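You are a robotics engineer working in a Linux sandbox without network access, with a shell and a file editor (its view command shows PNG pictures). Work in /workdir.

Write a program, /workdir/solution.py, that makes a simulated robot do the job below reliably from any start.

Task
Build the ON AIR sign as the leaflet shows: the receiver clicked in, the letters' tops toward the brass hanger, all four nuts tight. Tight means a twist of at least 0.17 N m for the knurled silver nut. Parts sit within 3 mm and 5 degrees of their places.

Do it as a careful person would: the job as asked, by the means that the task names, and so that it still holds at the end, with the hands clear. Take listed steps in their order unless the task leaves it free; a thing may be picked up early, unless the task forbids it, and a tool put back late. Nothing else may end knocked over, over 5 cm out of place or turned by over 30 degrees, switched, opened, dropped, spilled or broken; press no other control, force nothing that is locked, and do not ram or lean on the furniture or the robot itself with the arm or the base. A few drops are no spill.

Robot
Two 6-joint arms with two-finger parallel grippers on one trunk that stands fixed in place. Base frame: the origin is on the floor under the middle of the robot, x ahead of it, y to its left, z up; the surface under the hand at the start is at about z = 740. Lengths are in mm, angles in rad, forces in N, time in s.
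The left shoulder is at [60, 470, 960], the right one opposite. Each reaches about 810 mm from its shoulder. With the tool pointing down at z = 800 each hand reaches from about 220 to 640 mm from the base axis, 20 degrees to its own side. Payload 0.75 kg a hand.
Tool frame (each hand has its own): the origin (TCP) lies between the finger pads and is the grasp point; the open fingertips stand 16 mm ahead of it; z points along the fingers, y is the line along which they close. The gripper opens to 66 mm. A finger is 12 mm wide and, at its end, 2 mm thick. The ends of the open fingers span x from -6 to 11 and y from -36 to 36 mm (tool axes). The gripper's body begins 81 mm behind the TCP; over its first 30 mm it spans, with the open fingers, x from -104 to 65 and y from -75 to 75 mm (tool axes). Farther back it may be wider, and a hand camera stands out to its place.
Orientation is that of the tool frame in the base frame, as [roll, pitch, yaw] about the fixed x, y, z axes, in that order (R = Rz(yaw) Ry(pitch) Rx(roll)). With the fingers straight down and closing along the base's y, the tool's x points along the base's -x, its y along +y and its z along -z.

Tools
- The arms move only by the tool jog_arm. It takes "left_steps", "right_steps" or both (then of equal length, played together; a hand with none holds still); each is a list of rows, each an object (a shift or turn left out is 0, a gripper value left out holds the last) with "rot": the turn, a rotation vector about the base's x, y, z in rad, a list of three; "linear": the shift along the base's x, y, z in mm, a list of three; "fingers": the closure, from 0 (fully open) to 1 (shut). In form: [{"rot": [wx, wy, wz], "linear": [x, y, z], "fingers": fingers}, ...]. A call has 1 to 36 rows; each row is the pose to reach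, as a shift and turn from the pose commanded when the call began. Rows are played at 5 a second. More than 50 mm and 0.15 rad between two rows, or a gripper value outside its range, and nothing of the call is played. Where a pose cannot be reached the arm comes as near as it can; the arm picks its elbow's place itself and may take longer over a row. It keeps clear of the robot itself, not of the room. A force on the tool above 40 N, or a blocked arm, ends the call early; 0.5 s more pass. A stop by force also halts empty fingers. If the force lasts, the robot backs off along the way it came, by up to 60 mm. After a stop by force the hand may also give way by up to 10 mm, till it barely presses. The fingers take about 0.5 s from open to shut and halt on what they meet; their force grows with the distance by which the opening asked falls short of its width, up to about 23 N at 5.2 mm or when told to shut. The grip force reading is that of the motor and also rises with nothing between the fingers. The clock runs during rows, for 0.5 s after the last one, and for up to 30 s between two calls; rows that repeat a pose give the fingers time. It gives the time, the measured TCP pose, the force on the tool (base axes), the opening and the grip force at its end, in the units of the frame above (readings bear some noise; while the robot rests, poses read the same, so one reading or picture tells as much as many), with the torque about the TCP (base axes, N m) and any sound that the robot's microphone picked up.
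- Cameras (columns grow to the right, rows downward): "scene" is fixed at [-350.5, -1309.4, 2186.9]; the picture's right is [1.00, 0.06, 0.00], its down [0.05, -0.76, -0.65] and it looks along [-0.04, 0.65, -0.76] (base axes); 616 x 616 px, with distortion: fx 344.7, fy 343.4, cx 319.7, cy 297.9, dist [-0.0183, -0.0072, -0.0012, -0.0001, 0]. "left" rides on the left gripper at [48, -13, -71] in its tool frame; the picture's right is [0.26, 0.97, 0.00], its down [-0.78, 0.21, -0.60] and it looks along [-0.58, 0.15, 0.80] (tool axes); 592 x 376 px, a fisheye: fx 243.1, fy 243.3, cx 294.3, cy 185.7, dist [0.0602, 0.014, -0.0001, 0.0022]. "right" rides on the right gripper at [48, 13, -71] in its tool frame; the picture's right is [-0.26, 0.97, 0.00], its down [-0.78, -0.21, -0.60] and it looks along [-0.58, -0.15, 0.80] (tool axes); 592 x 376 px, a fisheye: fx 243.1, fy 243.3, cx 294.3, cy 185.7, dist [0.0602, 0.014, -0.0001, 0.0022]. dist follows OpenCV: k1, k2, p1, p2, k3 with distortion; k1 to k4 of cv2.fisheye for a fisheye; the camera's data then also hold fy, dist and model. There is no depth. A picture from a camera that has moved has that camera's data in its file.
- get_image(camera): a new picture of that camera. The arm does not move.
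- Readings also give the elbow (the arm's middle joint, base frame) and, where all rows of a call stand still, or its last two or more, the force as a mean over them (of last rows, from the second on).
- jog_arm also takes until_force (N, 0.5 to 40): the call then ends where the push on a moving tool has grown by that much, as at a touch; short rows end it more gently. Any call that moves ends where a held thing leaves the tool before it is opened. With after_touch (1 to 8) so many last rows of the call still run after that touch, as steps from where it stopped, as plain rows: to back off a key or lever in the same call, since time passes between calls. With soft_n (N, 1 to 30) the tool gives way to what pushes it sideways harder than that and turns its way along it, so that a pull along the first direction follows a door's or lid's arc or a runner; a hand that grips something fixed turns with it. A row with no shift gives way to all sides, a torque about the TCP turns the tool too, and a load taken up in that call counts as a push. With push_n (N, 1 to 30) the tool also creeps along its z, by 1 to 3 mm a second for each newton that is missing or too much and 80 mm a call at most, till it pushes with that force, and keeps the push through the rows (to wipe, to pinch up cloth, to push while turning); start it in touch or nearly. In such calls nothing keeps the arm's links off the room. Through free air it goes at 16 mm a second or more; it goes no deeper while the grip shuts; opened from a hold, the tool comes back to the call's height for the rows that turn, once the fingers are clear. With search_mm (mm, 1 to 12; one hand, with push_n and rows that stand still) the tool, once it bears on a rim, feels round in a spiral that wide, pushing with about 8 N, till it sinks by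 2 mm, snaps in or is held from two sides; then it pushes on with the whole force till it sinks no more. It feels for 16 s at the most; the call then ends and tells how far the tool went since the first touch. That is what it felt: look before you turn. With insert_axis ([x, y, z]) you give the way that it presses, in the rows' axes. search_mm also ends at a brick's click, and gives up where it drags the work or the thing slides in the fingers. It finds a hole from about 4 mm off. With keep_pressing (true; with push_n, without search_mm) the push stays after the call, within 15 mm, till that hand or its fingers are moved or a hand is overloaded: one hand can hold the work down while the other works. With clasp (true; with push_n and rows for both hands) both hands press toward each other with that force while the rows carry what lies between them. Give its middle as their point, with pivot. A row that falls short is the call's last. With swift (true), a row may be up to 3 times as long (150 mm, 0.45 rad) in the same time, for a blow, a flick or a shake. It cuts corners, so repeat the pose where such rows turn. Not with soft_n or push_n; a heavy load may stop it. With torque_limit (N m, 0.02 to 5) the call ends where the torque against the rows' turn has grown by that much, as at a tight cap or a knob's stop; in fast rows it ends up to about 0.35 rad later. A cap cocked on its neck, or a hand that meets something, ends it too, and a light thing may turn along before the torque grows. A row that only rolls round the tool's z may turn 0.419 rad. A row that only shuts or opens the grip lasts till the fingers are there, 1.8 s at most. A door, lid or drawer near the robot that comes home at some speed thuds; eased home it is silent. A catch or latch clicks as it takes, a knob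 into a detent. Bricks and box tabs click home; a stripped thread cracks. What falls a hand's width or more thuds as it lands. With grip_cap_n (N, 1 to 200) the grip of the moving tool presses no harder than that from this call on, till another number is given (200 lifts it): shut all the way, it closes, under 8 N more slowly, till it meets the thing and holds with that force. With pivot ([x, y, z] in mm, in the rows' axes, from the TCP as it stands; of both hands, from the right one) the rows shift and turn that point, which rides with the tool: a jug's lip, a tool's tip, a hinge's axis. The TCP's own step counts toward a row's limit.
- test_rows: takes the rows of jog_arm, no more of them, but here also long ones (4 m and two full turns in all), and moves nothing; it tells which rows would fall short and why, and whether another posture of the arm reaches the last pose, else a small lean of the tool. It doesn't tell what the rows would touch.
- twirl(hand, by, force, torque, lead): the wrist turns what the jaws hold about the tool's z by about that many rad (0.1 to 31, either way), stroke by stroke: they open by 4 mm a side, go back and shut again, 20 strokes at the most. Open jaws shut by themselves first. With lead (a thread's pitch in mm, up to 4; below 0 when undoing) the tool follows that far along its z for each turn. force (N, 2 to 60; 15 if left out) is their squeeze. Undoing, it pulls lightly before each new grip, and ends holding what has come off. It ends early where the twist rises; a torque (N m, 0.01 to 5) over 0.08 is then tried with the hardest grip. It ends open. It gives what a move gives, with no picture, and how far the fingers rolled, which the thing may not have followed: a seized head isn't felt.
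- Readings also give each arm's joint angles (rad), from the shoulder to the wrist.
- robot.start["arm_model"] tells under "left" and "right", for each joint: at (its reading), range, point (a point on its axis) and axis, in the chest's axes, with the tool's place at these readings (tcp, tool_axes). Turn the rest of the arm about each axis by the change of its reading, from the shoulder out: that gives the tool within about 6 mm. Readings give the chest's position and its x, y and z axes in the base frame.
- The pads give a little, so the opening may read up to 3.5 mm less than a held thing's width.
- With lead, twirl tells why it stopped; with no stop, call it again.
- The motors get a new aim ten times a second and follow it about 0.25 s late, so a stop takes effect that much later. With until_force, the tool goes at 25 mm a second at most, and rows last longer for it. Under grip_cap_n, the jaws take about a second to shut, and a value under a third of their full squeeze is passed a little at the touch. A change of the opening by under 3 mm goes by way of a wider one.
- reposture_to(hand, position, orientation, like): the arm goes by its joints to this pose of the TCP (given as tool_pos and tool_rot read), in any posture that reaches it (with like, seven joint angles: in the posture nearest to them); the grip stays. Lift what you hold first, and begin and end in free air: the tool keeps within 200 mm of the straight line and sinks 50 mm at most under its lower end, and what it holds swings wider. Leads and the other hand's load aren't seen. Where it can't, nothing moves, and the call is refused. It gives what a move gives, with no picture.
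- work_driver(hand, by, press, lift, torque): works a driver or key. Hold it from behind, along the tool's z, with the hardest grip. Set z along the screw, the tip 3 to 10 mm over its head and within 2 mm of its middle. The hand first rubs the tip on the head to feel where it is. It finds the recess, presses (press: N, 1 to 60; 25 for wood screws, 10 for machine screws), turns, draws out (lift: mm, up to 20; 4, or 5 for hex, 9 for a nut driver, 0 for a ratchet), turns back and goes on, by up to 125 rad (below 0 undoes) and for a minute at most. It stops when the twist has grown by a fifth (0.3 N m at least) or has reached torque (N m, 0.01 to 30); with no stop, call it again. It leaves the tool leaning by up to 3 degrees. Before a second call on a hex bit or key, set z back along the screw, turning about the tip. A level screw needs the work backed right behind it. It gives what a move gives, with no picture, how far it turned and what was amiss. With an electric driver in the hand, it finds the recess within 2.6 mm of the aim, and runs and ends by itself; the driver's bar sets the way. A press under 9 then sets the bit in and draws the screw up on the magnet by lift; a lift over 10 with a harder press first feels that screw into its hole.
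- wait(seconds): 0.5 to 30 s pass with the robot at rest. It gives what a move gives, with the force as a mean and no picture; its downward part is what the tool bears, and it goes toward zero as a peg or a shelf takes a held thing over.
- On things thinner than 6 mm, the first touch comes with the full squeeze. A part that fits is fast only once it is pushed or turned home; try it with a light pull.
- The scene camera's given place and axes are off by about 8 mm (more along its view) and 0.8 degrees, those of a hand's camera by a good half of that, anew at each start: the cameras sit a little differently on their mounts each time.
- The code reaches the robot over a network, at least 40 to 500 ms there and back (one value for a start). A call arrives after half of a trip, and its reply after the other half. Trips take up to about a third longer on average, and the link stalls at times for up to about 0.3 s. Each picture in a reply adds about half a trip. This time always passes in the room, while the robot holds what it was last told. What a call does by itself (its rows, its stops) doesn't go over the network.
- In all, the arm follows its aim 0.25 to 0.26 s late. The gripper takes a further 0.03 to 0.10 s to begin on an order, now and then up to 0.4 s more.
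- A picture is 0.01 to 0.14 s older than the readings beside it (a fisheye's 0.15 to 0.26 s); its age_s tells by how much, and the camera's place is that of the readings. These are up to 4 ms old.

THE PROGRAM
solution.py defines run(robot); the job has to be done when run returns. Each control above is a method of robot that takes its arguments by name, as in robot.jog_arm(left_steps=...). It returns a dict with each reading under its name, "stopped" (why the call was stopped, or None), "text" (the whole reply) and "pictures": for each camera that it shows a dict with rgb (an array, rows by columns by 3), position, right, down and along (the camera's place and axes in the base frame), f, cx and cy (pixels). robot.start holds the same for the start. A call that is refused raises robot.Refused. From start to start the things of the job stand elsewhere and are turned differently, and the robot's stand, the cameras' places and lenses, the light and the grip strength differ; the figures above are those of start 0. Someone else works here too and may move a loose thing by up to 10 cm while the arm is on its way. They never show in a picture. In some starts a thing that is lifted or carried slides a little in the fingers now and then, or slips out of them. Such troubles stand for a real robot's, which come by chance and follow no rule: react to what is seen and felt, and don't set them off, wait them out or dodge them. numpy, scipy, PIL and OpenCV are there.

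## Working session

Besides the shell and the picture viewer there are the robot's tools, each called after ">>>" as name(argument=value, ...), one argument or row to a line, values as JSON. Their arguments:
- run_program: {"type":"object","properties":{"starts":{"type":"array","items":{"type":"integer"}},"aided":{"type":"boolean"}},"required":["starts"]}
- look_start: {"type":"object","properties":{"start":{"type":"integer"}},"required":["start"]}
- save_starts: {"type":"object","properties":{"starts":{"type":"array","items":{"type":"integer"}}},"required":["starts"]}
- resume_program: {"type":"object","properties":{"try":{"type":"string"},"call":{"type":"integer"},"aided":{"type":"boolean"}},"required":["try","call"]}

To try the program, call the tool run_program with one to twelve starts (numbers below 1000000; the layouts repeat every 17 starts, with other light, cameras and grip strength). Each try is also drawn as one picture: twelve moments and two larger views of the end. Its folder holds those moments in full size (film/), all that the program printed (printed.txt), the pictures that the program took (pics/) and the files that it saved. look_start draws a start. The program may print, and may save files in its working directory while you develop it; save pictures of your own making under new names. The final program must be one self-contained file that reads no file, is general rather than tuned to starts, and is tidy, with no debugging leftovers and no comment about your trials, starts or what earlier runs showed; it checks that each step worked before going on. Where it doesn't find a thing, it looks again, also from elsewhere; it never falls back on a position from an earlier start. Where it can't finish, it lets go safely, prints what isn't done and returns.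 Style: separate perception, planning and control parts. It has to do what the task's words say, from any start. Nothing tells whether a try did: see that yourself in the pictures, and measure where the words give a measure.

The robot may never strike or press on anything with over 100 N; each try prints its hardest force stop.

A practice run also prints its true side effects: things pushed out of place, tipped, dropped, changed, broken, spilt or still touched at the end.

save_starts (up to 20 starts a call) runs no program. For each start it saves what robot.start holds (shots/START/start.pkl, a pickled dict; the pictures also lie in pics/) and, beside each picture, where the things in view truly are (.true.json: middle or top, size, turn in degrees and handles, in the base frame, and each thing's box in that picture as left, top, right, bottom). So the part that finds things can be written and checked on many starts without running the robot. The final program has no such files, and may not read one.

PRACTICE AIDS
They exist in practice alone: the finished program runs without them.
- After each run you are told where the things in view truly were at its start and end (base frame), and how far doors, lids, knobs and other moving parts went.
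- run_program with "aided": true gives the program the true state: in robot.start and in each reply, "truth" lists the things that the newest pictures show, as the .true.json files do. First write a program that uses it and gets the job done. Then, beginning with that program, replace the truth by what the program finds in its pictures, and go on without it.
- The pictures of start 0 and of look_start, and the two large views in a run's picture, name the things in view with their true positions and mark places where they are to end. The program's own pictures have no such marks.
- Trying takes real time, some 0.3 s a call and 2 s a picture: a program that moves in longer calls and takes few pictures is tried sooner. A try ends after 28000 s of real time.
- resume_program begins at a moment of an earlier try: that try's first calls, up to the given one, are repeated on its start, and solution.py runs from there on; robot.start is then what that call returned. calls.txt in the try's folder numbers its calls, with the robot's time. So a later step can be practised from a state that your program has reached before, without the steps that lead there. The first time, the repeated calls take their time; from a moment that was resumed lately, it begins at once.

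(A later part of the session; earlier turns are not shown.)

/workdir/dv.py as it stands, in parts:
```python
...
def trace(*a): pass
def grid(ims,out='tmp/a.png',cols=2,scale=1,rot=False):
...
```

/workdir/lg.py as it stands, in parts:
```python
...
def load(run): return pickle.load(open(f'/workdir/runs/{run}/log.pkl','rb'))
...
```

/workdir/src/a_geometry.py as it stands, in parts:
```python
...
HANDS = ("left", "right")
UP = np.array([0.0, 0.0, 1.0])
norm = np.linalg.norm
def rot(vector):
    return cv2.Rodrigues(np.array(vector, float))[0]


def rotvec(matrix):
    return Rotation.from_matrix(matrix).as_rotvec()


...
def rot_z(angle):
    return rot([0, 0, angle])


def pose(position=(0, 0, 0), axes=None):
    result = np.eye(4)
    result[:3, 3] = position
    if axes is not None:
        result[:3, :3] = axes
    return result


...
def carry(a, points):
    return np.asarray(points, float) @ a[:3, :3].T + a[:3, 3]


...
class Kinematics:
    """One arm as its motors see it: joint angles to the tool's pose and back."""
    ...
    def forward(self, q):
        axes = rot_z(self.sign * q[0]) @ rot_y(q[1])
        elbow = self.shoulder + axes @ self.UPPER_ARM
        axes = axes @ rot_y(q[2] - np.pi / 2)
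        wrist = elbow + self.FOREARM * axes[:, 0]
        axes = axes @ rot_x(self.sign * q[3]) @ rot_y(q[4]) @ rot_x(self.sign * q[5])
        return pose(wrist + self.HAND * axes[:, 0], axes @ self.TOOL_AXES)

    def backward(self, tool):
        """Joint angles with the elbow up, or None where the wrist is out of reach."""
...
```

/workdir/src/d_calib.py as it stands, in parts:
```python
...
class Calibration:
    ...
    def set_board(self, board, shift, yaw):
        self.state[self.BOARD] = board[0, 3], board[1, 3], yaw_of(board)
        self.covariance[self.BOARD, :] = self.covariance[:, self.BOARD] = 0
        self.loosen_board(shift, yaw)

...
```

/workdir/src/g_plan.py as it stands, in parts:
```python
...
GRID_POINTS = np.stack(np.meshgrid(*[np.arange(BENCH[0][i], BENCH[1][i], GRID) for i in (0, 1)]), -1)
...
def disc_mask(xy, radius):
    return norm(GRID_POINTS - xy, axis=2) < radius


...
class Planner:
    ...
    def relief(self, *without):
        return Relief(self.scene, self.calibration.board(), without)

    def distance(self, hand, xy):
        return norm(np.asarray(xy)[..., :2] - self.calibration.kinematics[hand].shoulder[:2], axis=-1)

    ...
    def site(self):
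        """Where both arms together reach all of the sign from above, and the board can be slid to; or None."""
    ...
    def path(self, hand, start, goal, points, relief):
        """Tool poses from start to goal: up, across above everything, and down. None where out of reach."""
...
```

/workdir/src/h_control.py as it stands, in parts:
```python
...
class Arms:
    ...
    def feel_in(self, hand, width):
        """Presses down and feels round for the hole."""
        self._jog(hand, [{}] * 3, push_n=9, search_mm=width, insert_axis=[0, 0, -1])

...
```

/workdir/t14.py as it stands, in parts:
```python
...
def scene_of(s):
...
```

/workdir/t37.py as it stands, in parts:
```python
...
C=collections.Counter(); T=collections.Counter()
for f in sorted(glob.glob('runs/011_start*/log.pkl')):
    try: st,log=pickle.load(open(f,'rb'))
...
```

```bash
cd /workdir && grep -l "pop" runs/011_start*/trace.txt; grep -h -B6 -A6 "heard: pop" runs/011_start*/trace.txt | cut -c1-230; grep -h "stops so far" runs/011_start*/trace.txt | sed 's/.*hardest at//' | sort -n | tail -3; grep -h "out of reach" runs/011_start*/trace.txt | head -3 | cut -c1-300; python - <<'E'
import pickle
st,log=pickle.load(open('/workdir/runs/011_start105/log.pkl','rb'))
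for i,(n,k,r) in enumerate(log):
    if n=='jog_arm' and ('reach' in r['text'] or 'short' in r['text']): print(i+1,[l for l in r['text'].split('\n') if 'reach' in l or 'short' in l],{a:b for a,b in r.items() if 'reach' in a or 'short' in a})
print(list(r))
E
```

```text
runs/011_start106/trace.txt
818 nudge [  0.    -4.43  14.18   0.   -14.91   0.  ] [-0.16  0.26  7.15  0.53 -7.98 -0.27] [ 0.05 -0.01 -0.57]
818 aim receiver 3 h 2.4 [ 0.14 -0.18 -0.  ] yaw -0.25
820 held receiver 34 0.94 [ 2.52 -0.41  7.53] [-0.03 -0.04 -0.03] [ 0.   -0.   -0.04]
820 board right 108 0.56 [-5.19 -0.18  0.24] [-0.19 -0.01  0.21]
820 depths [5.84] aside [0.1  0.24] F [-0.5, 0.6, -0.3]
821 jog right {'push_n': 14} [337.07 -19.11 777.33] [-6.0, -9.4, 16.4] 22.90 heard: snap
823 jog right {} [341.   -14.   847.94] [3.3, 5.2, -1.1] 30.80 heard: pop
823 moved right [337.79 -17.62 850.  ] by 74.02 miss [ 3.21  3.61 -2.06] [0.89 0.77 0.43]
825 board right 179 0.73 [ 0.45  0.46 -0.22] [-0.07 -0.01  0.41]
825 STEP long [0, 1, 2, 3] t 1194.70
825 TAKE long left [355.87 204.86] lean 0.00 cost 0.00
826 moved right [ 280. -400.  930.] by 962.58 miss [0.84 2.25 1.89] [0.36 0.16 0.14]
827 moved left [357.64 203.09 836.35] by 255.08 miss [-0.78 -1.73  0.66] [ 0.   -0.13 -0.06]
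 64 N | stopped in row 5 (left hand): the force on the tool passed its limit at 59 N (the readings are from after the stop); the commanded pose is now the measured one
 64 N | stopped in row 5 (left hand): the force on the tool passed its limit at 61 N (the readings are from after the stop); the commanded pose is now the measured one
 64 N | stopped in row 5 (left hand): the force on the tool passed its limit at 64 N (the readings are from after the stop); the commanded pose is now the measured one
214 ["left hand out of reach, approached as far as the arm can: row 2 (row 2: the arm would meet the robot's body; short by 5.0 mm and 0.0 rad)"] {'left hand out of reach, approached as far as the arm can': "row 2 (row 2: the arm would meet the robot's body; short by 5.0 mm and 0.0 rad)"}
259 ["right hand out of reach, approached as far as the arm can: row 16 (row 16: the arm would meet the robot's body; short by 6.0 mm and 0.0 rad)"] {'right hand out of reach, approached as far as the arm can': "row 16 (row 16: the arm would meet the robot's body; short by 6.0 mm and 0.0 rad)"}
261 ["right hand out of reach, approached as far as the arm can: row 1 (row 1: the arm would meet the robot's body; short by 5.0 mm and 0.017 rad)"] {'right hand out of reach, approached as far as the arm can': "row 1 (row 1: the arm would meet the robot's body; short by 5.0 mm and 0.017 rad)"}
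262 ["right hand out of reach, approached as far as the arm can: row 2 (row 2: the arm would meet the robot's body; short by 8.0 mm and 0.017 rad)"] {'right hand out of reach, approached as far as the arm can': "row 2 (row 2: the arm would meet the robot's body; short by 8.0 mm and 0.017 rad)"}
384 ["right hand out of reach, approached as far as the arm can: row 4 (row 4: the arm would meet the robot's body; short by 4.0 mm and 0.0 rad)"] {'right hand out of reach, approached as far as the arm can': "row 4 (row 4: the arm would meet the robot's body; short by 4.0 mm and 0.0 rad)"}
386 ["right hand out of reach, approached as far as the arm can: row 8 (row 8: the arm would meet the robot's body; short by 4.0 mm and 0.0 rad)"] {'right hand out of reach, approached as far as the arm can': "row 8 (row 8: the arm would meet the robot's body; short by 4.0 mm and 0.0 rad)"}
388 ["right hand out of reach, approached as far as the arm can: row 1 (row 1: the arm would meet the robot's body; short by 3.0 mm and 0.0 rad)"] {'right hand out of reach, approached as far as the arm can': "row 1 (row 1: the arm would meet the robot's body; short by 3.0 mm and 0.0 rad)"}
389 ["right hand out of reach, approached as far as the arm can: row 1 (row 1: the arm would meet the robot's body; short by 3.0 mm and 0.0 rad)"] {'right hand out of reach, approached as far as the arm can': "row 1 (row 1: the arm would meet the robot's body; short by 3.0 mm and 0.0 rad)"}
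391 ["right hand out of reach, approached as far as the arm can: row 1 (row 1: the arm would meet the robot's body; short by 4.0 mm and 0.0 rad)"] {'right hand out of reach, approached as far as the arm can': "row 1 (row 1: the arm would meet the robot's body; short by 4.0 mm and 0.0 rad)"}
392 ["right hand out of reach, approached as far as the arm can: row 1 (row 1: the arm would meet the robot's body; short by 3.0 mm and 0.0 rad)"] {'right hand out of reach, approached as far as the arm can': "row 1 (row 1: the arm would meet the robot's body; short by 3.0 mm and 0.0 rad)"}
['stopped', 'text', 't', 'left_tool_pos', 'left_tool_rot', 'left_wrist_force', 'left_moment', 'left_finger_gap', 'left_finger_force', 'left_joint angles', 'left_elbow', 'right_tool_pos', 'right_tool_rot', 'right_wrist_force', 'right_moment', 'right_finger_gap', 'right_finger_force', 'right_joint angles', 'right_elbow', "right joints allow a turn about the tool's z of", 'chest position', 'chest axes', 'stops so far', 'truth', 'pictures']
```

```bash
cd /workdir && python - <<'E'
import pickle
for s in (106,107,110):
  st,log=pickle.load(open(f'/workdir/runs/011_start{s}/log.pkl','rb'))
  a=[i for i,(n,k,r) in enumerate(log) if n=='jog_arm' and 'snap' in r['text']][0]
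  for i in list(range(a-2,a+6))+[len(log)-1]:
    n,k,r=log[i]
    T=[(t['name'][:14],t['centre'],t['yaw'],{x:y for x,y in t.items() if x not in('name','centre','yaw','size','box','top')}) for t in r.get('truth') or [] if 'receiver' in t['name'] or 'board' in t['name']]
    h='left' if 'left_steps' in k else 'right'
    print(s,i+1,n,r.get('heard'),r.get(h+'_tool_pos'),r.get(h+'_wrist_force'),r.get(h+'_finger_gap'),r.get(h+'_finger_force'),T)
E
ls runs/011_start106; cat runs/011_start106/printed.txt | tail -5
```

```text
106 819 jog_arm None [338.2, -25.8, 777.9] [-0.5, 0.6, -0.3] 22.9 31.0 [('studded back b', [342.0, 8.0, 774.0], -7.0, {'tilt': 0, 'foot_top_z': [740.0, 809.0]}), ('white receiver', [338.0, -22.0, 764.0], -8.0, {'tilt': 1, 'foot_top_z': [755.0, 773.0]})]
106 820 get_image None None None None None [('studded back b', [342.0, 8.0, 774.0], -7.0, {'tilt': 0, 'foot_top_z': [740.0, 809.0]}), ('white receiver', [338.0, -22.0, 764.0], -8.0, {'tilt': 1, 'foot_top_z': [755.0, 773.0]})]
106 821 jog_arm snap [338.7, -25.5, 776.3] [-6.0, -9.4, 16.4] 22.9 31.3 [('studded back b', [342.0, 8.0, 774.0], -7.0, {'tilt': 0, 'foot_top_z': [740.0, 809.0]}), ('white receiver', [338.0, -22.0, 763.0], -8.0, {'tilt': 0, 'foot_top_z': [754.0, 771.0]})]
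106 822 jog_arm None [339.4, -24.0, 774.9] [-3.8, -6.1, 14.1] 31.9 2.9 [('studded back b', [342.0, 8.0, 774.0], -7.0, {'tilt': 0, 'foot_top_z': [740.0, 809.0]}), ('white receiver', [338.0, -22.0, 763.0], -8.0, {'tilt': 0, 'foot_top_z': [754.0, 771.0]})]
106 823 jog_arm pop [343.1, -20.6, 846.8] [3.3, 5.2, -1.1] 30.8 0.1 [('studded back b', [342.0, 8.0, 774.0], -7.0, {'tilt': 0, 'foot_top_z': [740.0, 809.0]}), ('white receiver', [338.0, -22.0, 764.0], -7.0, {'tilt': 0, 'foot_top_z': [755.0, 772.0]})]
106 824 jog_arm None [342.5, -21.3, 847.1] [-1.6, -3.4, -0.7] 66.0 0.0 [('studded back b', [342.0, 8.0, 774.0], -7.0, {'tilt': 0, 'foot_top_z': [740.0, 809.0]}), ('white receiver', [338.0, -22.0, 764.0], -7.0, {'tilt': 0, 'foot_top_z': [755.0, 772.0]})]
106 825 get_image None None None None None [('studded back b', [342.0, 8.0, 774.0], -7.0, {'tilt': 0, 'foot_top_z': [740.0, 809.0]}), ('white receiver', [338.0, -22.0, 764.0], -7.0, {'tilt': 0, 'foot_top_z': [755.0, 772.0]})]
106 826 jog_arm None [277.5, -403.4, 931.2] [-1.5, 0.2, -0.1] 66.0 0.1 [('studded back b', [342.0, 8.0, 774.0], -7.0, {'tilt': 0, 'foot_top_z': [740.0, 809.0]}), ('white receiver', [338.0, -22.0, 764.0], -7.0, {'tilt': 0, 'foot_top_z': [755.0, 772.0]})]
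106 1450 jog_arm None [275.0, -404.9, 927.8] [-2.2, -1.0, 0.9] 66.0 0.1 [('studded back b', [329.0, 11.0, 774.0], -5.0, {'tilt': 0, 'foot_top_z': [740.0, 809.0]}), ('white receiver', [327.0, -19.0, 764.0], -5.0, {'tilt': 0, 'foot_top_z': [755.0, 772.0]})]
107 188 jog_arm None [312.1, 15.6, 779.2] [-2.2, -6.4, 0.4] 22.8 31.6 [('studded back b', [344.0, 4.0, 774.0], -98.0, {'tilt': 0, 'foot_top_z': [740.0, 809.0]}), ('white receiver', [314.0, 8.0, 765.0], 82.0, {'tilt': 1, 'foot_top_z': [757.0, 774.0]})]
107 189 get_image None None None None None [('studded back b', [344.0, 4.0, 774.0], -98.0, {'tilt': 0, 'foot_top_z': [740.0, 809.0]}), ('white receiver', [314.0, 8.0, 765.0], 82.0, {'tilt': 1, 'foot_top_z': [757.0, 774.0]})]
107 190 jog_arm snap [312.7, 16.1, 776.2] [-8.1, -14.8, 16.2] 22.8 32.0 [('studded back b', [344.0, 4.0, 774.0], -98.0, {'tilt': 0, 'foot_top_z': [740.0, 809.0]}), ('white receiver', [314.0, 8.0, 763.0], 82.0, {'tilt': 1, 'foot_top_z': [754.0, 771.0]})]
107 191 jog_arm None [312.7, 17.8, 768.9] [-3.0, -4.9, 6.9] 31.4 1.7 [('studded back b', [344.0, 4.0, 774.0], -98.0, {'tilt': 0, 'foot_top_z': [740.0, 809.0]}), ('white receiver', [314.0, 8.0, 763.0], 82.0, {'tilt': 0, 'foot_top_z': [754.0, 771.0]})]
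107 192 jog_arm None [314.5, 22.1, 845.0] [3.7, 7.4, -0.6] 30.8 0.1 [('studded back b', [344.0, 4.0, 774.0], -98.0, {'tilt': 0, 'foot_top_z': [740.0, 809.0]}), ('white receiver', [315.0, 8.0, 763.0], 82.0, {'tilt': 0, 'foot_top_z': [754.0, 771.0]})]
107 193 jog_arm None [314.5, 21.9, 845.0] [4.5, 8.6, -1.3] 65.8 0.0 [('studded back b', [344.0, 4.0, 774.0], -98.0, {'tilt': 0, 'foot_top_z': [740.0, 809.0]}), ('white receiver', [315.0, 8.0, 763.0], 82.0, {'tilt': 0, 'foot_top_z': [754.0, 771.0]})]
107 194 get_image None None None None None [('studded back b', [344.0, 4.0, 774.0], -98.0, {'tilt': 0, 'foot_top_z': [740.0, 809.0]}), ('white receiver', [315.0, 8.0, 763.0], 82.0, {'tilt': 0, 'foot_top_z': [754.0, 771.0]})]
107 195 jog_arm None [286.4, -400.4, 929.4] [1.6, -1.0, -0.8] 65.8 0.1 [('studded back b', [344.0, 4.0, 774.0], -98.0, {'tilt': 0, 'foot_top_z': [740.0, 809.0]}), ('white receiver', [315.0, 8.0, 763.0], 82.0, {'tilt': 0, 'foot_top_z': [754.0, 771.0]})]
107 1321 jog_arm None [286.5, -403.0, 928.3] [-0.9, 0.0, -1.9] 65.9 0.0 [('studded back b', [368.0, 5.0, 774.0], -76.0, {'tilt': 0, 'foot_top_z': [740.0, 809.0]}), ('white receiver', [339.0, -2.0, 763.0], 103.0, {'tilt': 0, 'foot_top_z': [754.0, 771.0]})]
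110 187 jog_arm None [343.6, 3.6, 783.7] [-7.6, 12.5, 1.9] 22.9 26.7 [('studded back b', [339.0, -34.0, 774.0], -179.0, {'tilt': 0, 'foot_top_z': [740.0, 809.0]}), ('white receiver', [339.0, -2.0, 768.0], -179.0, {'tilt': 1, 'foot_top_z': [759.0, 777.0]})]
110 188 get_image None None None None None [('studded back b', [339.0, -34.0, 774.0], -179.0, {'tilt': 0, 'foot_top_z': [740.0, 809.0]}), ('white receiver', [339.0, -2.0, 768.0], -179.0, {'tilt': 1, 'foot_top_z': [759.0, 777.0]})]
110 189 jog_arm snap [343.6, 0.9, 778.4] [2.3, -4.8, 1.9] 22.9 25.9 [('studded back b', [339.0, -34.0, 774.0], -179.0, {'tilt': 0, 'foot_top_z': [740.0, 809.0]}), ('white receiver', [338.0, -4.0, 763.0], -179.0, {'tilt': 1, 'foot_top_z': [754.0, 771.0]})]
110 190 get_image None None None None None [('studded back b', [339.0, -34.0, 774.0], -179.0, {'tilt': 0, 'foot_top_z': [740.0, 809.0]}), ('white receiver', [338.0, -4.0, 763.0], -179.0, {'tilt': 1, 'foot_top_z': [754.0, 771.0]})]
110 191 jog_arm None [343.8, 0.7, 778.4] [0.5, 0.4, 0.2] 30.8 0.0 [('studded back b', [339.0, -34.0, 774.0], -179.0, {'tilt': 0, 'foot_top_z': [740.0, 809.0]}), ('white receiver', [338.0, -4.0, 763.0], -179.0, {'tilt': 0, 'foot_top_z': [754.0, 771.0]})]
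110 192 jog_arm None [343.3, 1.8, 847.1] [6.9, -10.9, -0.4] 30.8 0.1 [('studded back b', [339.0, -34.0, 774.0], -179.0, {'tilt': 0, 'foot_top_z': [740.0, 809.0]}), ('white receiver', [338.0, -4.0, 763.0], -179.0, {'tilt': 0, 'foot_top_z': [754.0, 771.0]})]
110 193 jog_arm None [342.7, 2.6, 847.2] [3.6, -5.3, -1.2] 66.0 0.1 [('studded back b', [339.0, -34.0, 774.0], -179.0, {'tilt': 0, 'foot_top_z': [740.0, 809.0]}), ('white receiver', [338.0, -4.0, 763.0], -179.0, {'tilt': 0, 'foot_top_z': [754.0, 771.0]})]
110 194 get_image None None None None None [('studded back b', [339.0, -34.0, 774.0], -179.0, {'tilt': 0, 'foot_top_z': [740.0, 809.0]}), ('white receiver', [338.0, -4.0, 763.0], -179.0, {'tilt': 0, 'foot_top_z': [754.0, 771.0]})]
110 851 jog_arm None [279.5, -399.3, 928.8] [-0.3, -0.5, -1.1] 66.0 0.0 [('studded back b', [329.0, -6.0, 774.0], 162.0, {'tilt': 0, 'foot_top_z': [740.0, 809.0]}), ('white receiver', [338.0, 23.0, 763.0], 162.0, {'tilt': 0, 'foot_top_z': [754.0, 771.0]})]
calls.txt
film
film.png
log.pkl
pics
printed.txt
snaps.pkl
solution.py
trace.txt
Setback: the knurled nut was no longer in its place
Setback: the knurled nut has slid in the fingers
The sign is built.
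```

```bash
cd /workdir && cat > t38.py <<'E'
from dv import *
K={h:Kinematics(h) for h in HANDS}
def Q(r,h):
    return K[h].backward(pose(r[h+'_tool_pos'],Rotation.from_euler('xyz',r[h+'_tool_rot']).as_matrix()))
def cmd(r,h):
    q=Q(r,h); k=K[h]; reach=norm((carry(k.forward(q),-k.HAND*UP)-k.shoulder)[:2])/500
    return k.forward(q+np.array([0.0,0.005-0.0256*reach,-0.013,-0.001,0.004,0.005]))[:3,3]
for f in sorted(glob.glob('runs/011_start*/log.pkl')):
    st,log=pickle.load(open(f,'rb'))
    for i,(n,k,r) in enumerate(log):
        if n=='jog_arm' and 'push_n' in k:
            h='left' if 'left_steps' in k else 'right'
            J=[j for j,(n2,k2,r2) in enumerate(log) if n2=='jog_arm' and h+'_steps' in k2]; a=J.index(i)
            def est(idx,fwd):
                acc=np.zeros(3); E=[]
                for j in idx:
                    k2,r2=log[j][1],log[j][2]
                    if r2['stopped'] or 'push_n' in k2: break
                    d=np.array(k2[h+'_steps'][-1].get('linear',[0,0,0]))
                    if fwd: acc+=d; e=cmd(r2,h)-acc
                    else: e=cmd(r2,h)+acc; acc+=d
                    if 'linear' in k2[h+'_steps'][-1] and len(k2[h+'_steps'])>6: E.append(e)
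                return (np.median(E,0) if E else np.full(3,np.nan)),len(E)
            after,na=est(J[a+1:a+9],True); before,nb=est(J[a-1:a-16:-1],False); m=np.array(r[h+'_tool_pos'])
            u=m-K[h].shoulder; u[2]=0; u/=norm(u); B=np.array([u,np.cross(UP,u),UP])
            print(f[9:17],i+1,'S' if 'search_mm' in k else 'P',k['push_n'],'stop' if r['stopped'] else '    ','before',(B@(before-m)).round(1),'after',(B@(after-m)).round(1),na,'sag',(B@(cmd(r,h)-m)).round(1),'F',(B@r[h+'_wrist_force']).round(1),r.get('heard') or '')
E
python t38.py
```

```text
start102 221 S 9      before [7.1 3.  7.8] after [nan nan nan] 0 sag [ 5.9  0.3 11.9] F [9.4 1.4 8.4] 
start102 465 S 9 stop before [11.   2.3 31.8] after [ 7.5  0.3 17.9] 2 sag [ 6.6  0.3 15.3] F [-6.2 -0.   0.3] 
start102 479 S 9 stop before [10.   2.2 36.7] after [ 6.1 -0.1 13. ] 5 sag [ 6.6  0.3 15.1] F [-7.   0.1  0.5] 
start102 556 S 9      before [ 3.9 -0.6 24.1] after [-1.9  2.7  3.2] 4 sag [ 6.2 -0.3 14.7] F [11.5 -0.7  7.4] 
start103 159 P 14      before [ 5.8  0.1 17.3] after [ 5.7 -1.  -3.6] 3 sag [ 7.3 -0.2 16. ] F [-16.4   0.2  15.6] snap
start103 319 S 9      before [ 0.8 -0.6 48.9] after [ 1.3 -0.2 -2.6] 1 sag [ 6.8  0.4 17.2] F [-6.2  0.1 10.5] 
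start103 367 S 9 stop before [ 6.8 -1.  28.3] after [ 6.  -0.   9.1] 5 sag [ 6.8 -0.1 10.1] F [-4.1 -0.3 -0.1] 
start103 447 S 9 stop before [10.8  3.2 33.9] after [ 6.2  0.7 11.7] 2 sag [ 6.7  0.3 14.1] F [-2.3  0.6  1.8] 
start103 468 S 9 stop before [ 9.3  2.9 32.2] after [ 6.6  0.2 16.2] 2 sag [ 6.8  0.1 13.7] F [-1.  -1.   2.2] 
start103 482 S 9 stop before [10.6  3.6 33.7] after [ 7.6 -0.8 15.9] 2 sag [ 6.8 -0.  13.4] F [-0.5  0.2  0.9] 
start103 493 S 9 stop before [11.   2.4 33.5] after [ 6.  -0.6  9.8] 1 sag [ 6.8 -0.  13.3] F [-0.2 -0.5  1.8] 
start103 513 S 9 stop before [12.   2.5 33.6] after [ 7.1 -0.8 10.5] 7 sag [ 6.8 -0.  13.1] F [ 0.2 -0.2  1.4] 
start103 622 S 9      before [ 6.  -2.5 23.7] after [-1.1 25.4  1.8] 4 sag [ 6.1 -0.1 15.7] F [ 8.3 -6.2  8.6] 
start105 115 P 14      before [ 4.  -1.  16.4] after [ 5.  -0.4 -2.6] 4 sag [ 7.4  0.2 16.8] F [-3.   0.1 17.5] snap
start105 187 S 9 stop before [ 5.2 -1.1 59.4] after [ 6.4 -0.3  9. ] 4 sag [ 7.5 -0.1 11.1] F [2.5 0.2 1.9] 
start105 474 S 9 stop before [10.   2.2 31.4] after [ 7.  -0.  11.7] 5 sag [ 6.8  0.2 14.6] F [-0.6  1.   1.7] 
start106 821 P 14      before [ 6.1 -0.3 15.1] after [ 6.2 -0.5 -0.9] 4 sag [ 7.4 -0.1 15.2] F [-11.2   0.1  16.4] snap
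start106 1100 S 9      before [ 4.2 -0.1 35.9] after [ 0.2  4.9 -3.6] 5 sag [ 6.7 -0.1 15.4] F [-9.4 -2.1 12.1] 
start107 157 S 9      before [ 3.3 -1.5 13.6] after [-4.8 29.8 -6.1] 7 sag [ 7.3 -0.1 16.5] F [-0.3 -8.  10.9] 
start107 190 P 14      before [ 7.  -0.7 16.3] after [ 6.9  0.2 -1.7] 4 sag [ 7.4 -0.2 16.3] F [-16.9   0.4  16.2] snap
start107 293 S 9 stop before [11.4  2.4 66. ] after [ 6.4  0.1 10.5] 1 sag [ 7.5 -0.2 13.4] F [3.9 0.1 1.2] 
start107 414 S 9 stop before [ 7.1  2.4 27.2] after [6.5 1.2 8.7] 4 sag [ 6.8  0.2 10.6] F [-3.1  0.4  0.1] 
start107 507 S 9 stop before [ 8.2  0.9 34.8] after [ 6.9  1.6 12.5] 5 sag [ 6.7  0.2 14.9] F [5.5 1.4 1.9] 
start107 545 S 9      before [ 5.1 -3.8 23.9] after [-1.6 21.5 -1. ] 5 sag [ 6.2 -0.1 16.1] F [ 6.8 -4.6 10.5] 
start108 123 P 14      before [ 6.6  0.7 18.6] after [ 7.2  1.1 -1.2] 4 sag [ 7.2  0.3 16.7] F [-14.9   0.2  17.5] snap
start108 393 S 9 stop before [ 5.3 -2.4 33.5] after [ 6.2  0.8 10.3] 5 sag [ 6.8  0.3 11.6] F [5.9 0.8 2.7] 
start109 133 P 14      before [ 4.2  2.2 14.9] after [ 7.   0.7 -0.9] 4 sag [ 7.4  0.2 14.3] F [-14.6  -0.3  15.2] snap
start109 278 S 9 stop before [10.9  2.3 70.9] after [ 6.4  1.3 12.8] 6 sag [ 7.5  0.2 14.6] F [-1.5  0.4  1.4] 
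start109 381 S 9      before [ 3.8  0.9 31. ] after [-0.2 -4.5  0.6] 5 sag [ 6.8  0.2 10.5] F [1.7 0.8 9.6] 
start109 451 S 9      before [ 4.3 -2.1 36.9] after [ -3.1 -12.7   0.1] 5 sag [ 6.4 -0.2 17.5] F [15.2  2.5  7.6] 
start109 530 S 9      before [ 1.9 -3.8 22.9] after [-6.2 11.8 -2.2] 5 sag [ 6.  -0.3 17.2] F [14.6 -3.   6.6] 
start110 189 S 9 stop before [ 3.6  2.2 19.5] after [ 7.5  0.3 14.3] 4 sag [ 7.2  0.2 16.6] F [ 5.3 -0.5  1.9] snap
start110 447 S 9      before [ 1.  -1.6 31.9] after [-0.  -5.  -4.2] 5 sag [ 6.7 -0.2 15.6] F [-4.1  1.2 10.9] 
start112 125 P 14      before [ 5.8 -1.3 15. ] after [ 5.4 -3.5 -3.3] 4 sag [ 7.3 -0.2 16.1] F [-4.8  0.8 15.2] snap
start112 367 S 9 stop before [ 8.   1.8 30.9] after [5.3 1.  7.8] 5 sag [ 6.9  0.2 10. ] F [-1.  -0.6 -0.1] 
start112 479 S 9 stop before [10.9 -2.  31.6] after [ 7.  -0.1 12.8] 5 sag [ 6.7 -0.2 14.8] F [-4.3 -0.5  0.6] 
start112 561 S 9 stop before [ 9.7  0.8 29.4] after [ 6.9  0.9 11.7] 5 sag [ 6.8  0.1 12.8] F [ 0.2 -0.3  1.6] 
start113 151 P 14      before [ 6.  -0.6 13.2] after [ 6.2 -0.5 -2. ] 4 sag [ 7.5 -0.1 14.1] F [-11.1  -0.8  15.7] snap
start113 448 S 9 stop before [ 8.5  1.3 32.8] after [ 6.5  0.6 12.3] 5 sag [ 6.6  0.4 14.7] F [-1.8 -0.8  0.6] 
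```

```bash
cd /workdir && cat > t39.py <<'E'
from dv import *
K={h:Kinematics(h) for h in HANDS}
def Q(r,h):
    return K[h].backward(pose(r[h+'_tool_pos'],Rotation.from_euler('xyz',r[h+'_tool_rot']).as_matrix()))
def sag(h,q):
    k=K[h]; reach=norm((carry(k.forward(q),-k.HAND*UP)-k.shoulder)[:2])/500
    return np.array([0.0,0.005-0.0256*reach,-0.013,-0.001,0.004,0.005])
def cmd(r,h):
    q=Q(r,h); return K[h].forward(q+sag(h,q))
def tau(r,h):
    q=Q(r,h); T=K[h].forward(q); W=np.r_[np.array(r[h+'_wrist_force'])/1000,r[h+'_moment']]
    out=[]
    for u in np.eye(6):
        T2=K[h].forward(q+1e-5*u); out.append(np.r_[T2[:3,3]-T[:3,3],rotvec(T2[:3,:3]@T[:3,:3].T)]@W/1e-5)
    return np.array(out)
X=[];Y=[]
for f in sorted(glob.glob('runs/011_start*/log.pkl')):
    st,log=pickle.load(open(f,'rb'))
    for i,(n,k,r) in enumerate(log):
        if n=='jog_arm' and 'push_n' in k and not r['stopped']:
            h='left' if 'left_steps' in k else 'right'
            J=[j for j,(n2,k2,r2) in enumerate(log) if n2=='jog_arm' and h+'_steps' in k2]; a=J.index(i)
            acc=np.zeros(3); R=np.eye(3); E=[]
            for j in J[a+1:a+9]:
                k2,r2=log[j][1],log[j][2]
                if r2['stopped'] or 'push_n' in k2: break
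                row=k2[h+'_steps'][-1]; acc+=row.get('linear',[0,0,0]); R=rot(row.get('rot',[0,0,0]))@R
                c=cmd(r2,h)
                if 'linear' in row and len(k2[h+'_steps'])>6:
                    qq=K[h].backward(pose(c[:3,3]-acc,R.T@c[:3,:3]))
                    if qq is not None: E.append(qq)
            if len(E)<3: continue
            q=Q(r,h); lag=np.median(E,0)-q-sag(h,q); t=tau(r,h); X.append(t); Y.append(lag)
            print(f[14:17],i+1,(1000*lag).round(0),t.round(2))
X=np.array(X);Y=np.array(Y)
for j in range(6):
    c=X[:,j]@Y[:,j]/(X[:,j]@X[:,j]); print(j,'compliance mrad/Nm %.1f'%(1000*c),'rms before %.1f after %.1f'%(1000*np.sqrt((Y[:,j]**2).mean()),1000*(Y[:,j]-c*X[:,j]).std()))
E
python t39.py
```

```text
102 556 [ 6. 14. 14. -1.  6. 13.] [-0.6  -5.19 -5.6   0.01 -2.11  0.23]
103 159 [ -0.  32.   6.  -3. -29.   0.] [ 0.09 -5.63  0.91 -0.13  3.16  0.  ]
103 622 [42. 16. 18. 20. -5. 17.] [-3.24 -5.55 -4.72 -1.23 -1.41 -0.09]
105 115 [  1.  31.   7.  -1. -25.   2.] [-0.11 -8.84 -3.59 -0.07  0.93  0.04]
106 821 [  1.  26.   7.  -6. -29.   6.] [-0.03 -6.38 -0.33  0.05  2.49  0.07]
106 1100 [ 10.  36.   2.  -1.   6. -12.] [-0.95 -4.97 -0.31 -0.42  1.85 -0.15]
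107 157 [47. 34. 15. 20.  6. -6.] [-4.25 -5.86 -2.85 -1.61  0.1  -0.2 ]
107 190 [ -0.  32.   1.   2. -27.  -2.] [ 0.29 -5.8   0.96  0.1   3.3  -0.09]
107 545 [31. 24. 13. 24. -2.  6.] [-2.36 -6.42 -4.86 -1.03 -1.18 -0.13]
108 123 [ -1.  32.   3.  -2. -31.   0.] [-0.14 -6.78  0.02  0.    3.18  0.03]
109 133 [ -1.  32.  -4.  -2. -17.  -4.] [ 0.14 -5.18  1.18  0.13  2.81  0.  ]
109 381 [ 8. 14. 16.  6. -7.  7.] [-0.5  -4.29 -2.8  -0.01 -0.27  0.17]
109 451 [-21.  21.  18.  -4.   4.   9.] [ 1.29 -6.59 -6.46  0.49 -2.94  0.14]
109 530 [23. 19. 26. -7. 11. 14.] [-1.41 -5.68 -6.42 -0.32 -2.98 -0.3 ]
110 447 [-9. 35.  1. -2.  5.  3.] [ 0.74 -5.04 -1.55  0.26  0.91 -0.09]
112 125 [ -5.  35.  -2.  -3. -18.   1.] [ 0.41 -7.1  -2.31  0.11  1.19  0.01]
113 151 [ -0.  31.  -0.  -3. -21.  -3.] [-0.4  -5.87  0.01 -0.05  2.28 -0.  ]
0 compliance mrad/Nm -12.3 rms before 19.2 after 2.9
1 compliance mrad/Nm -4.5 rms before 28.3 after 7.6
2 compliance mrad/Nm -3.1 rms before 11.7 after 4.7
3 compliance mrad/Nm -14.1 rms before 9.6 after 4.9
4 compliance mrad/Nm -6.4 rms before 18.0 after 9.5
5 compliance mrad/Nm 8.1 rms before 7.9 after 7.2
```

```bash
cd /workdir && cat > t40.py <<'E'
import sys,re
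from dv import *
for f in sorted(glob.glob(f'runs/{sys.argv[1]}_start*/trace.txt')):
    run=f.split('/')[1]; L=open(f).read().split('\n'); st,log=pickle.load(open(f'runs/{run}/log.pkl','rb'))
    def tb(i):
        for j in range(i-1,0,-1):
            for t in log[j][2].get('truth') or []:
                if 'board' in t['name']: y=np.radians(t['yaw']); return np.r_[(np.array(t['centre'])-rot_z(y)@[0,12,0])[:2].round(),t['yaw']]
    for n,l in enumerate(L):
        if ' SLIDE ' in l:
            a=int(l.split()[0]); b=next((int(m.split()[0]) for m in L[n:] if ' STEP ' in m or 'SETBACK' in m),None)
            g=[m for m in L[n:n+40] if ' grip board' in m]; rot_=0
            if g:
                c=int(g[0].split()[0]); k=log[c][1]; rows=k.get('left_steps') or k.get('right_steps'); rot_=np.degrees(rows[-1].get('rot',[0,0,0])[2]); gap=log[c][2][l.split()[2]+'_finger_gap']
            print(run[9:],l[:70],'| from',tb(a),'to',tb(b),'asked turn %.0f'%rot_,g and g[0].split()[3:],gap)
E
python t40.py 011; grep -h " put " runs/011_start*/trace.txt | sed 's/.*put \[//; s/\]//' | awk '{print int($3+100.5)-100}' | sort -n | uniq -c | tr '\n' ';'; python - <<'E'
import pickle,glob,re
for f in sorted(glob.glob('/workdir/runs/011_start*/log.pkl')):
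    st,log=pickle.load(open(f,'rb')); o=[(i+1,re.sub(r'.*\(row \d+: ','',l)[:60]) for i,(n,k,r) in enumerate(log) if 'text' in r for l in r['text'].split('\n') if 'out of reach' in l]
    if o: print(f[18:26],len(o),o[:2])
E
```

```text
102 110 SLIDE right [326. -20. 754.] 0.00 31.20 | from [ 461. -115.  -91.] to [336. -25. -92.] asked turn 0 ['30.50', '31.20'] 30.6
102 705 SLIDE left [314.   0. 754.] 0.00 5.70 | from [364.  38. -62.] to [319.   5. -85.] asked turn -25 ['5.50', '5.70'] 5.5
103 110 SLIDE right [338. -20. 754.] 0.58 51.20 | from [518. -18. 130.] to [346. -29. 104.] asked turn -25 ['50.50', '51.20'] 50.5
105 72 SLIDE left [326.   0. 754.] 0.30 31.20 | from [469.  31.  85.] to [339.   5.  85.] asked turn -0 ['30.30', '31.20'] 30.3
106 118 SLIDE right [326.   0. 754.] 0.58 51.20 | from [542.   8.  -5.] to [341.  -4.  -7.] asked turn 1 ['50.60', '51.20'] 50.6
107 111 SLIDE left [326.   0. 754.] 0.15 31.20 | from [463.  48. -98.] to [344.   3. -97.] asked turn -0 ['30.50', '31.20'] 30.5
107 602 SLIDE left [326.   0. 754.] 0.00 5.70 | from [380.  74. -58.] to [352.  10. -80.] asked turn -25 ['5.50', '5.70'] 5.5
108 77 SLIDE right [338.   0. 754.] 0.00 31.20 | from [406. -43. -83.] to [349.  -8. -84.] asked turn -0 ['30.40', '31.20'] 30.4
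108 605 SLIDE right [338. -40. 754.] 0.20 5.70 | from [372.  21. -60.] to [342. -37. -71.] asked turn -11 ['5.50', '5.70'] 5.5
109 96 SLIDE left [314.  20. 754.] 0.00 31.20 | from [477. 210. 179.] to [ 334.   25. -179.] asked turn 0 ['30.60', '31.20'] 30.6
110 119 SLIDE right [326. -20. 754.] 0.30 31.20 | from [ 532.  -62. -167.] to [ 339.  -22. -179.] asked turn -11 ['30.60', '31.20'] 30.6
112 79 SLIDE left [314.   0. 754.] 0.00 31.20 | from [421.  73. -84.] to [322.  13. -83.] asked turn 0 ['30.50', '31.20'] 30.5
113 113 SLIDE right [314. -20. 754.] 0.00 31.20 | from [439. -49. -90.] to [319. -28. -91.] asked turn 0 ['30.60', '31.20'] 30.6
      8 -2;     13 -1;     93 0;     44 1;     18 2;      1 7;      1 10;      1 31;      1 43;start105 10 [(214, "the arm would meet the robot's body; short by 5.0 mm and 0.0"), (259, "the arm would meet the robot's body; short by 6.0 mm and 0.0")]
start112 5 [(447, "the arm would meet the robot's body; short by 3.0 mm and 0.0"), (449, "the arm would meet the robot's body; short by 5.0 mm and 0.0")]
```

```bash
cd /workdir && grep "TAKE receiver" runs/011_start106/trace.txt | awk '{printf "%s %s%s%s%s l%s; ", $4,$5,$6,$7,$8,$(NF-2)}' | cut -c1-1500; echo; for f in runs/011_start*/trace.txt; do echo $f $(grep -c " put " $f) $(grep " TAKE" $f | awk '{print $3}' | sort | uniq -c | tr -s ' \n' ' '); done; python - <<'E'
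import sys; sys.path.insert(0,'/workdir')
from t14 import *
B=pickle.load(open('tmp/bare.pkl','rb')); ims=[]
for s in (4,3,0,10):
    C,S,P=scene_of(s); S.bare,S.edge,S.rests=B[s]; g=P.site(); C.set_board(g,1,.01); R=P.relief()
    im=np.dstack([S.bare*90+np.clip((R.height-740)*6,0,160)]*3).astype(float)
    for h,c in zip(HANDS,(0,1)):
        d=P.distance(h,GRID_POINTS); im[np.abs(d-578)<1.5,c]=255; im[np.abs(d-700)<1.5,c]=170
    for p in S.parts:
        if p.kind=='receiver': im[disc_mask(p.xy,12),2]=0
    ims.append(im.transpose(1,0,2)[::-1,::-1])
grid(ims,cols=2)
E
```

```text
left [352.3257.54]lean0.00 l0.00; left [415.38175.97]lean0.00 l0.00; left [422.65121.35]lean0.00 l0.00; left [445.55120.9]lean l0.00; left [423.45137.23]lean0.00 l0.00; left [446.96121.46]lean0.00 l0.00; left [425.92135.31]lean0.00 l0.00; left [445.95121.47]lean0.00 l0.00; left [423.07137.73]lean0.00 l0.00; left [444.73121.71]lean0.00 l0.00; left [425.64135.82]lean0.00 l0.00; left [446.51121.64]lean0.00 l0.00; left [422.62136.97]lean0.00 l0.00; left [446.32122.5]lean l0.00; left [422.45137.64]lean0.00 l0.00; left [445.01121.31]lean0.00 l0.00; left [422.8138.38]lean0.00 l0.00; left [437.39122.18]lean0.00 l0.00; left [421.88145.9]lean l0.00; left [420.29123.06]lean0.00 l0.00; left [446.43122.87]lean0.00 l0.00; left [422.74137.03]lean0.00 l0.00; left [445.76118.43]lean0.00 l0.00; left [420.84138.8]lean l0.00; left [437.19120.5]lean l0.00; left [419.71147.96]lean0.00 l0.00; left [423.25120.39]lean0.00 l0.00; left [454.12121.72]lean0.00 l0.00; left [421.84122.06]lean0.00 l0.00; left [445.9122.78]lean0.00 l0.00; left [422.62137.47]lean0.00 l0.00; left [443.29122.69]lean0.00 l0.00; left [420.98145.66]lean0.00 l0.00; left [422.52122.21]lean0.00 l0.00; left [445.55123.1]lean l0.00; right [423.99135.64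]lean0.68 l0.68; right [574.64-342.02]lean l0.00; 

runs/011_start102/trace.txt 23 1 frame 5 long 22 nut 1 plate 2 receiver 7 short
runs/011_start103/trace.txt 19 1 frame 6 long 19 nut 1 plate 2 receiver 6 short
runs/011_start105/trace.txt 21 1 frame 6 long 19 nut 1 plate 1 receiver 6 short
runs/011_start106/trace.txt 40 1 frame 5 long 8 nut 1 plate 37 receiver 4 short
runs/011_start107/trace.txt 21 1 frame 6 long 18 nut 1 plate 3 receiver 6 short
runs/011_start108/trace.txt 3 1 frame 7 long 6 nut 1 plate 2 receiver 4 short
runs/011_start109/trace.txt 21 1 frame 7 long 20 nut 1 plate 1 receiver 4 short
runs/011_start110/trace.txt 8 1 frame 6 long 5 nut 2 plate 2 receiver 8 short
runs/011_start112/trace.txt 17 1 frame 5 long 14 nut 2 plate 2 receiver 7 short
runs/011_start113/trace.txt 7 1 frame 6 long 6 nut 1 plate 2 receiver 6 short
```

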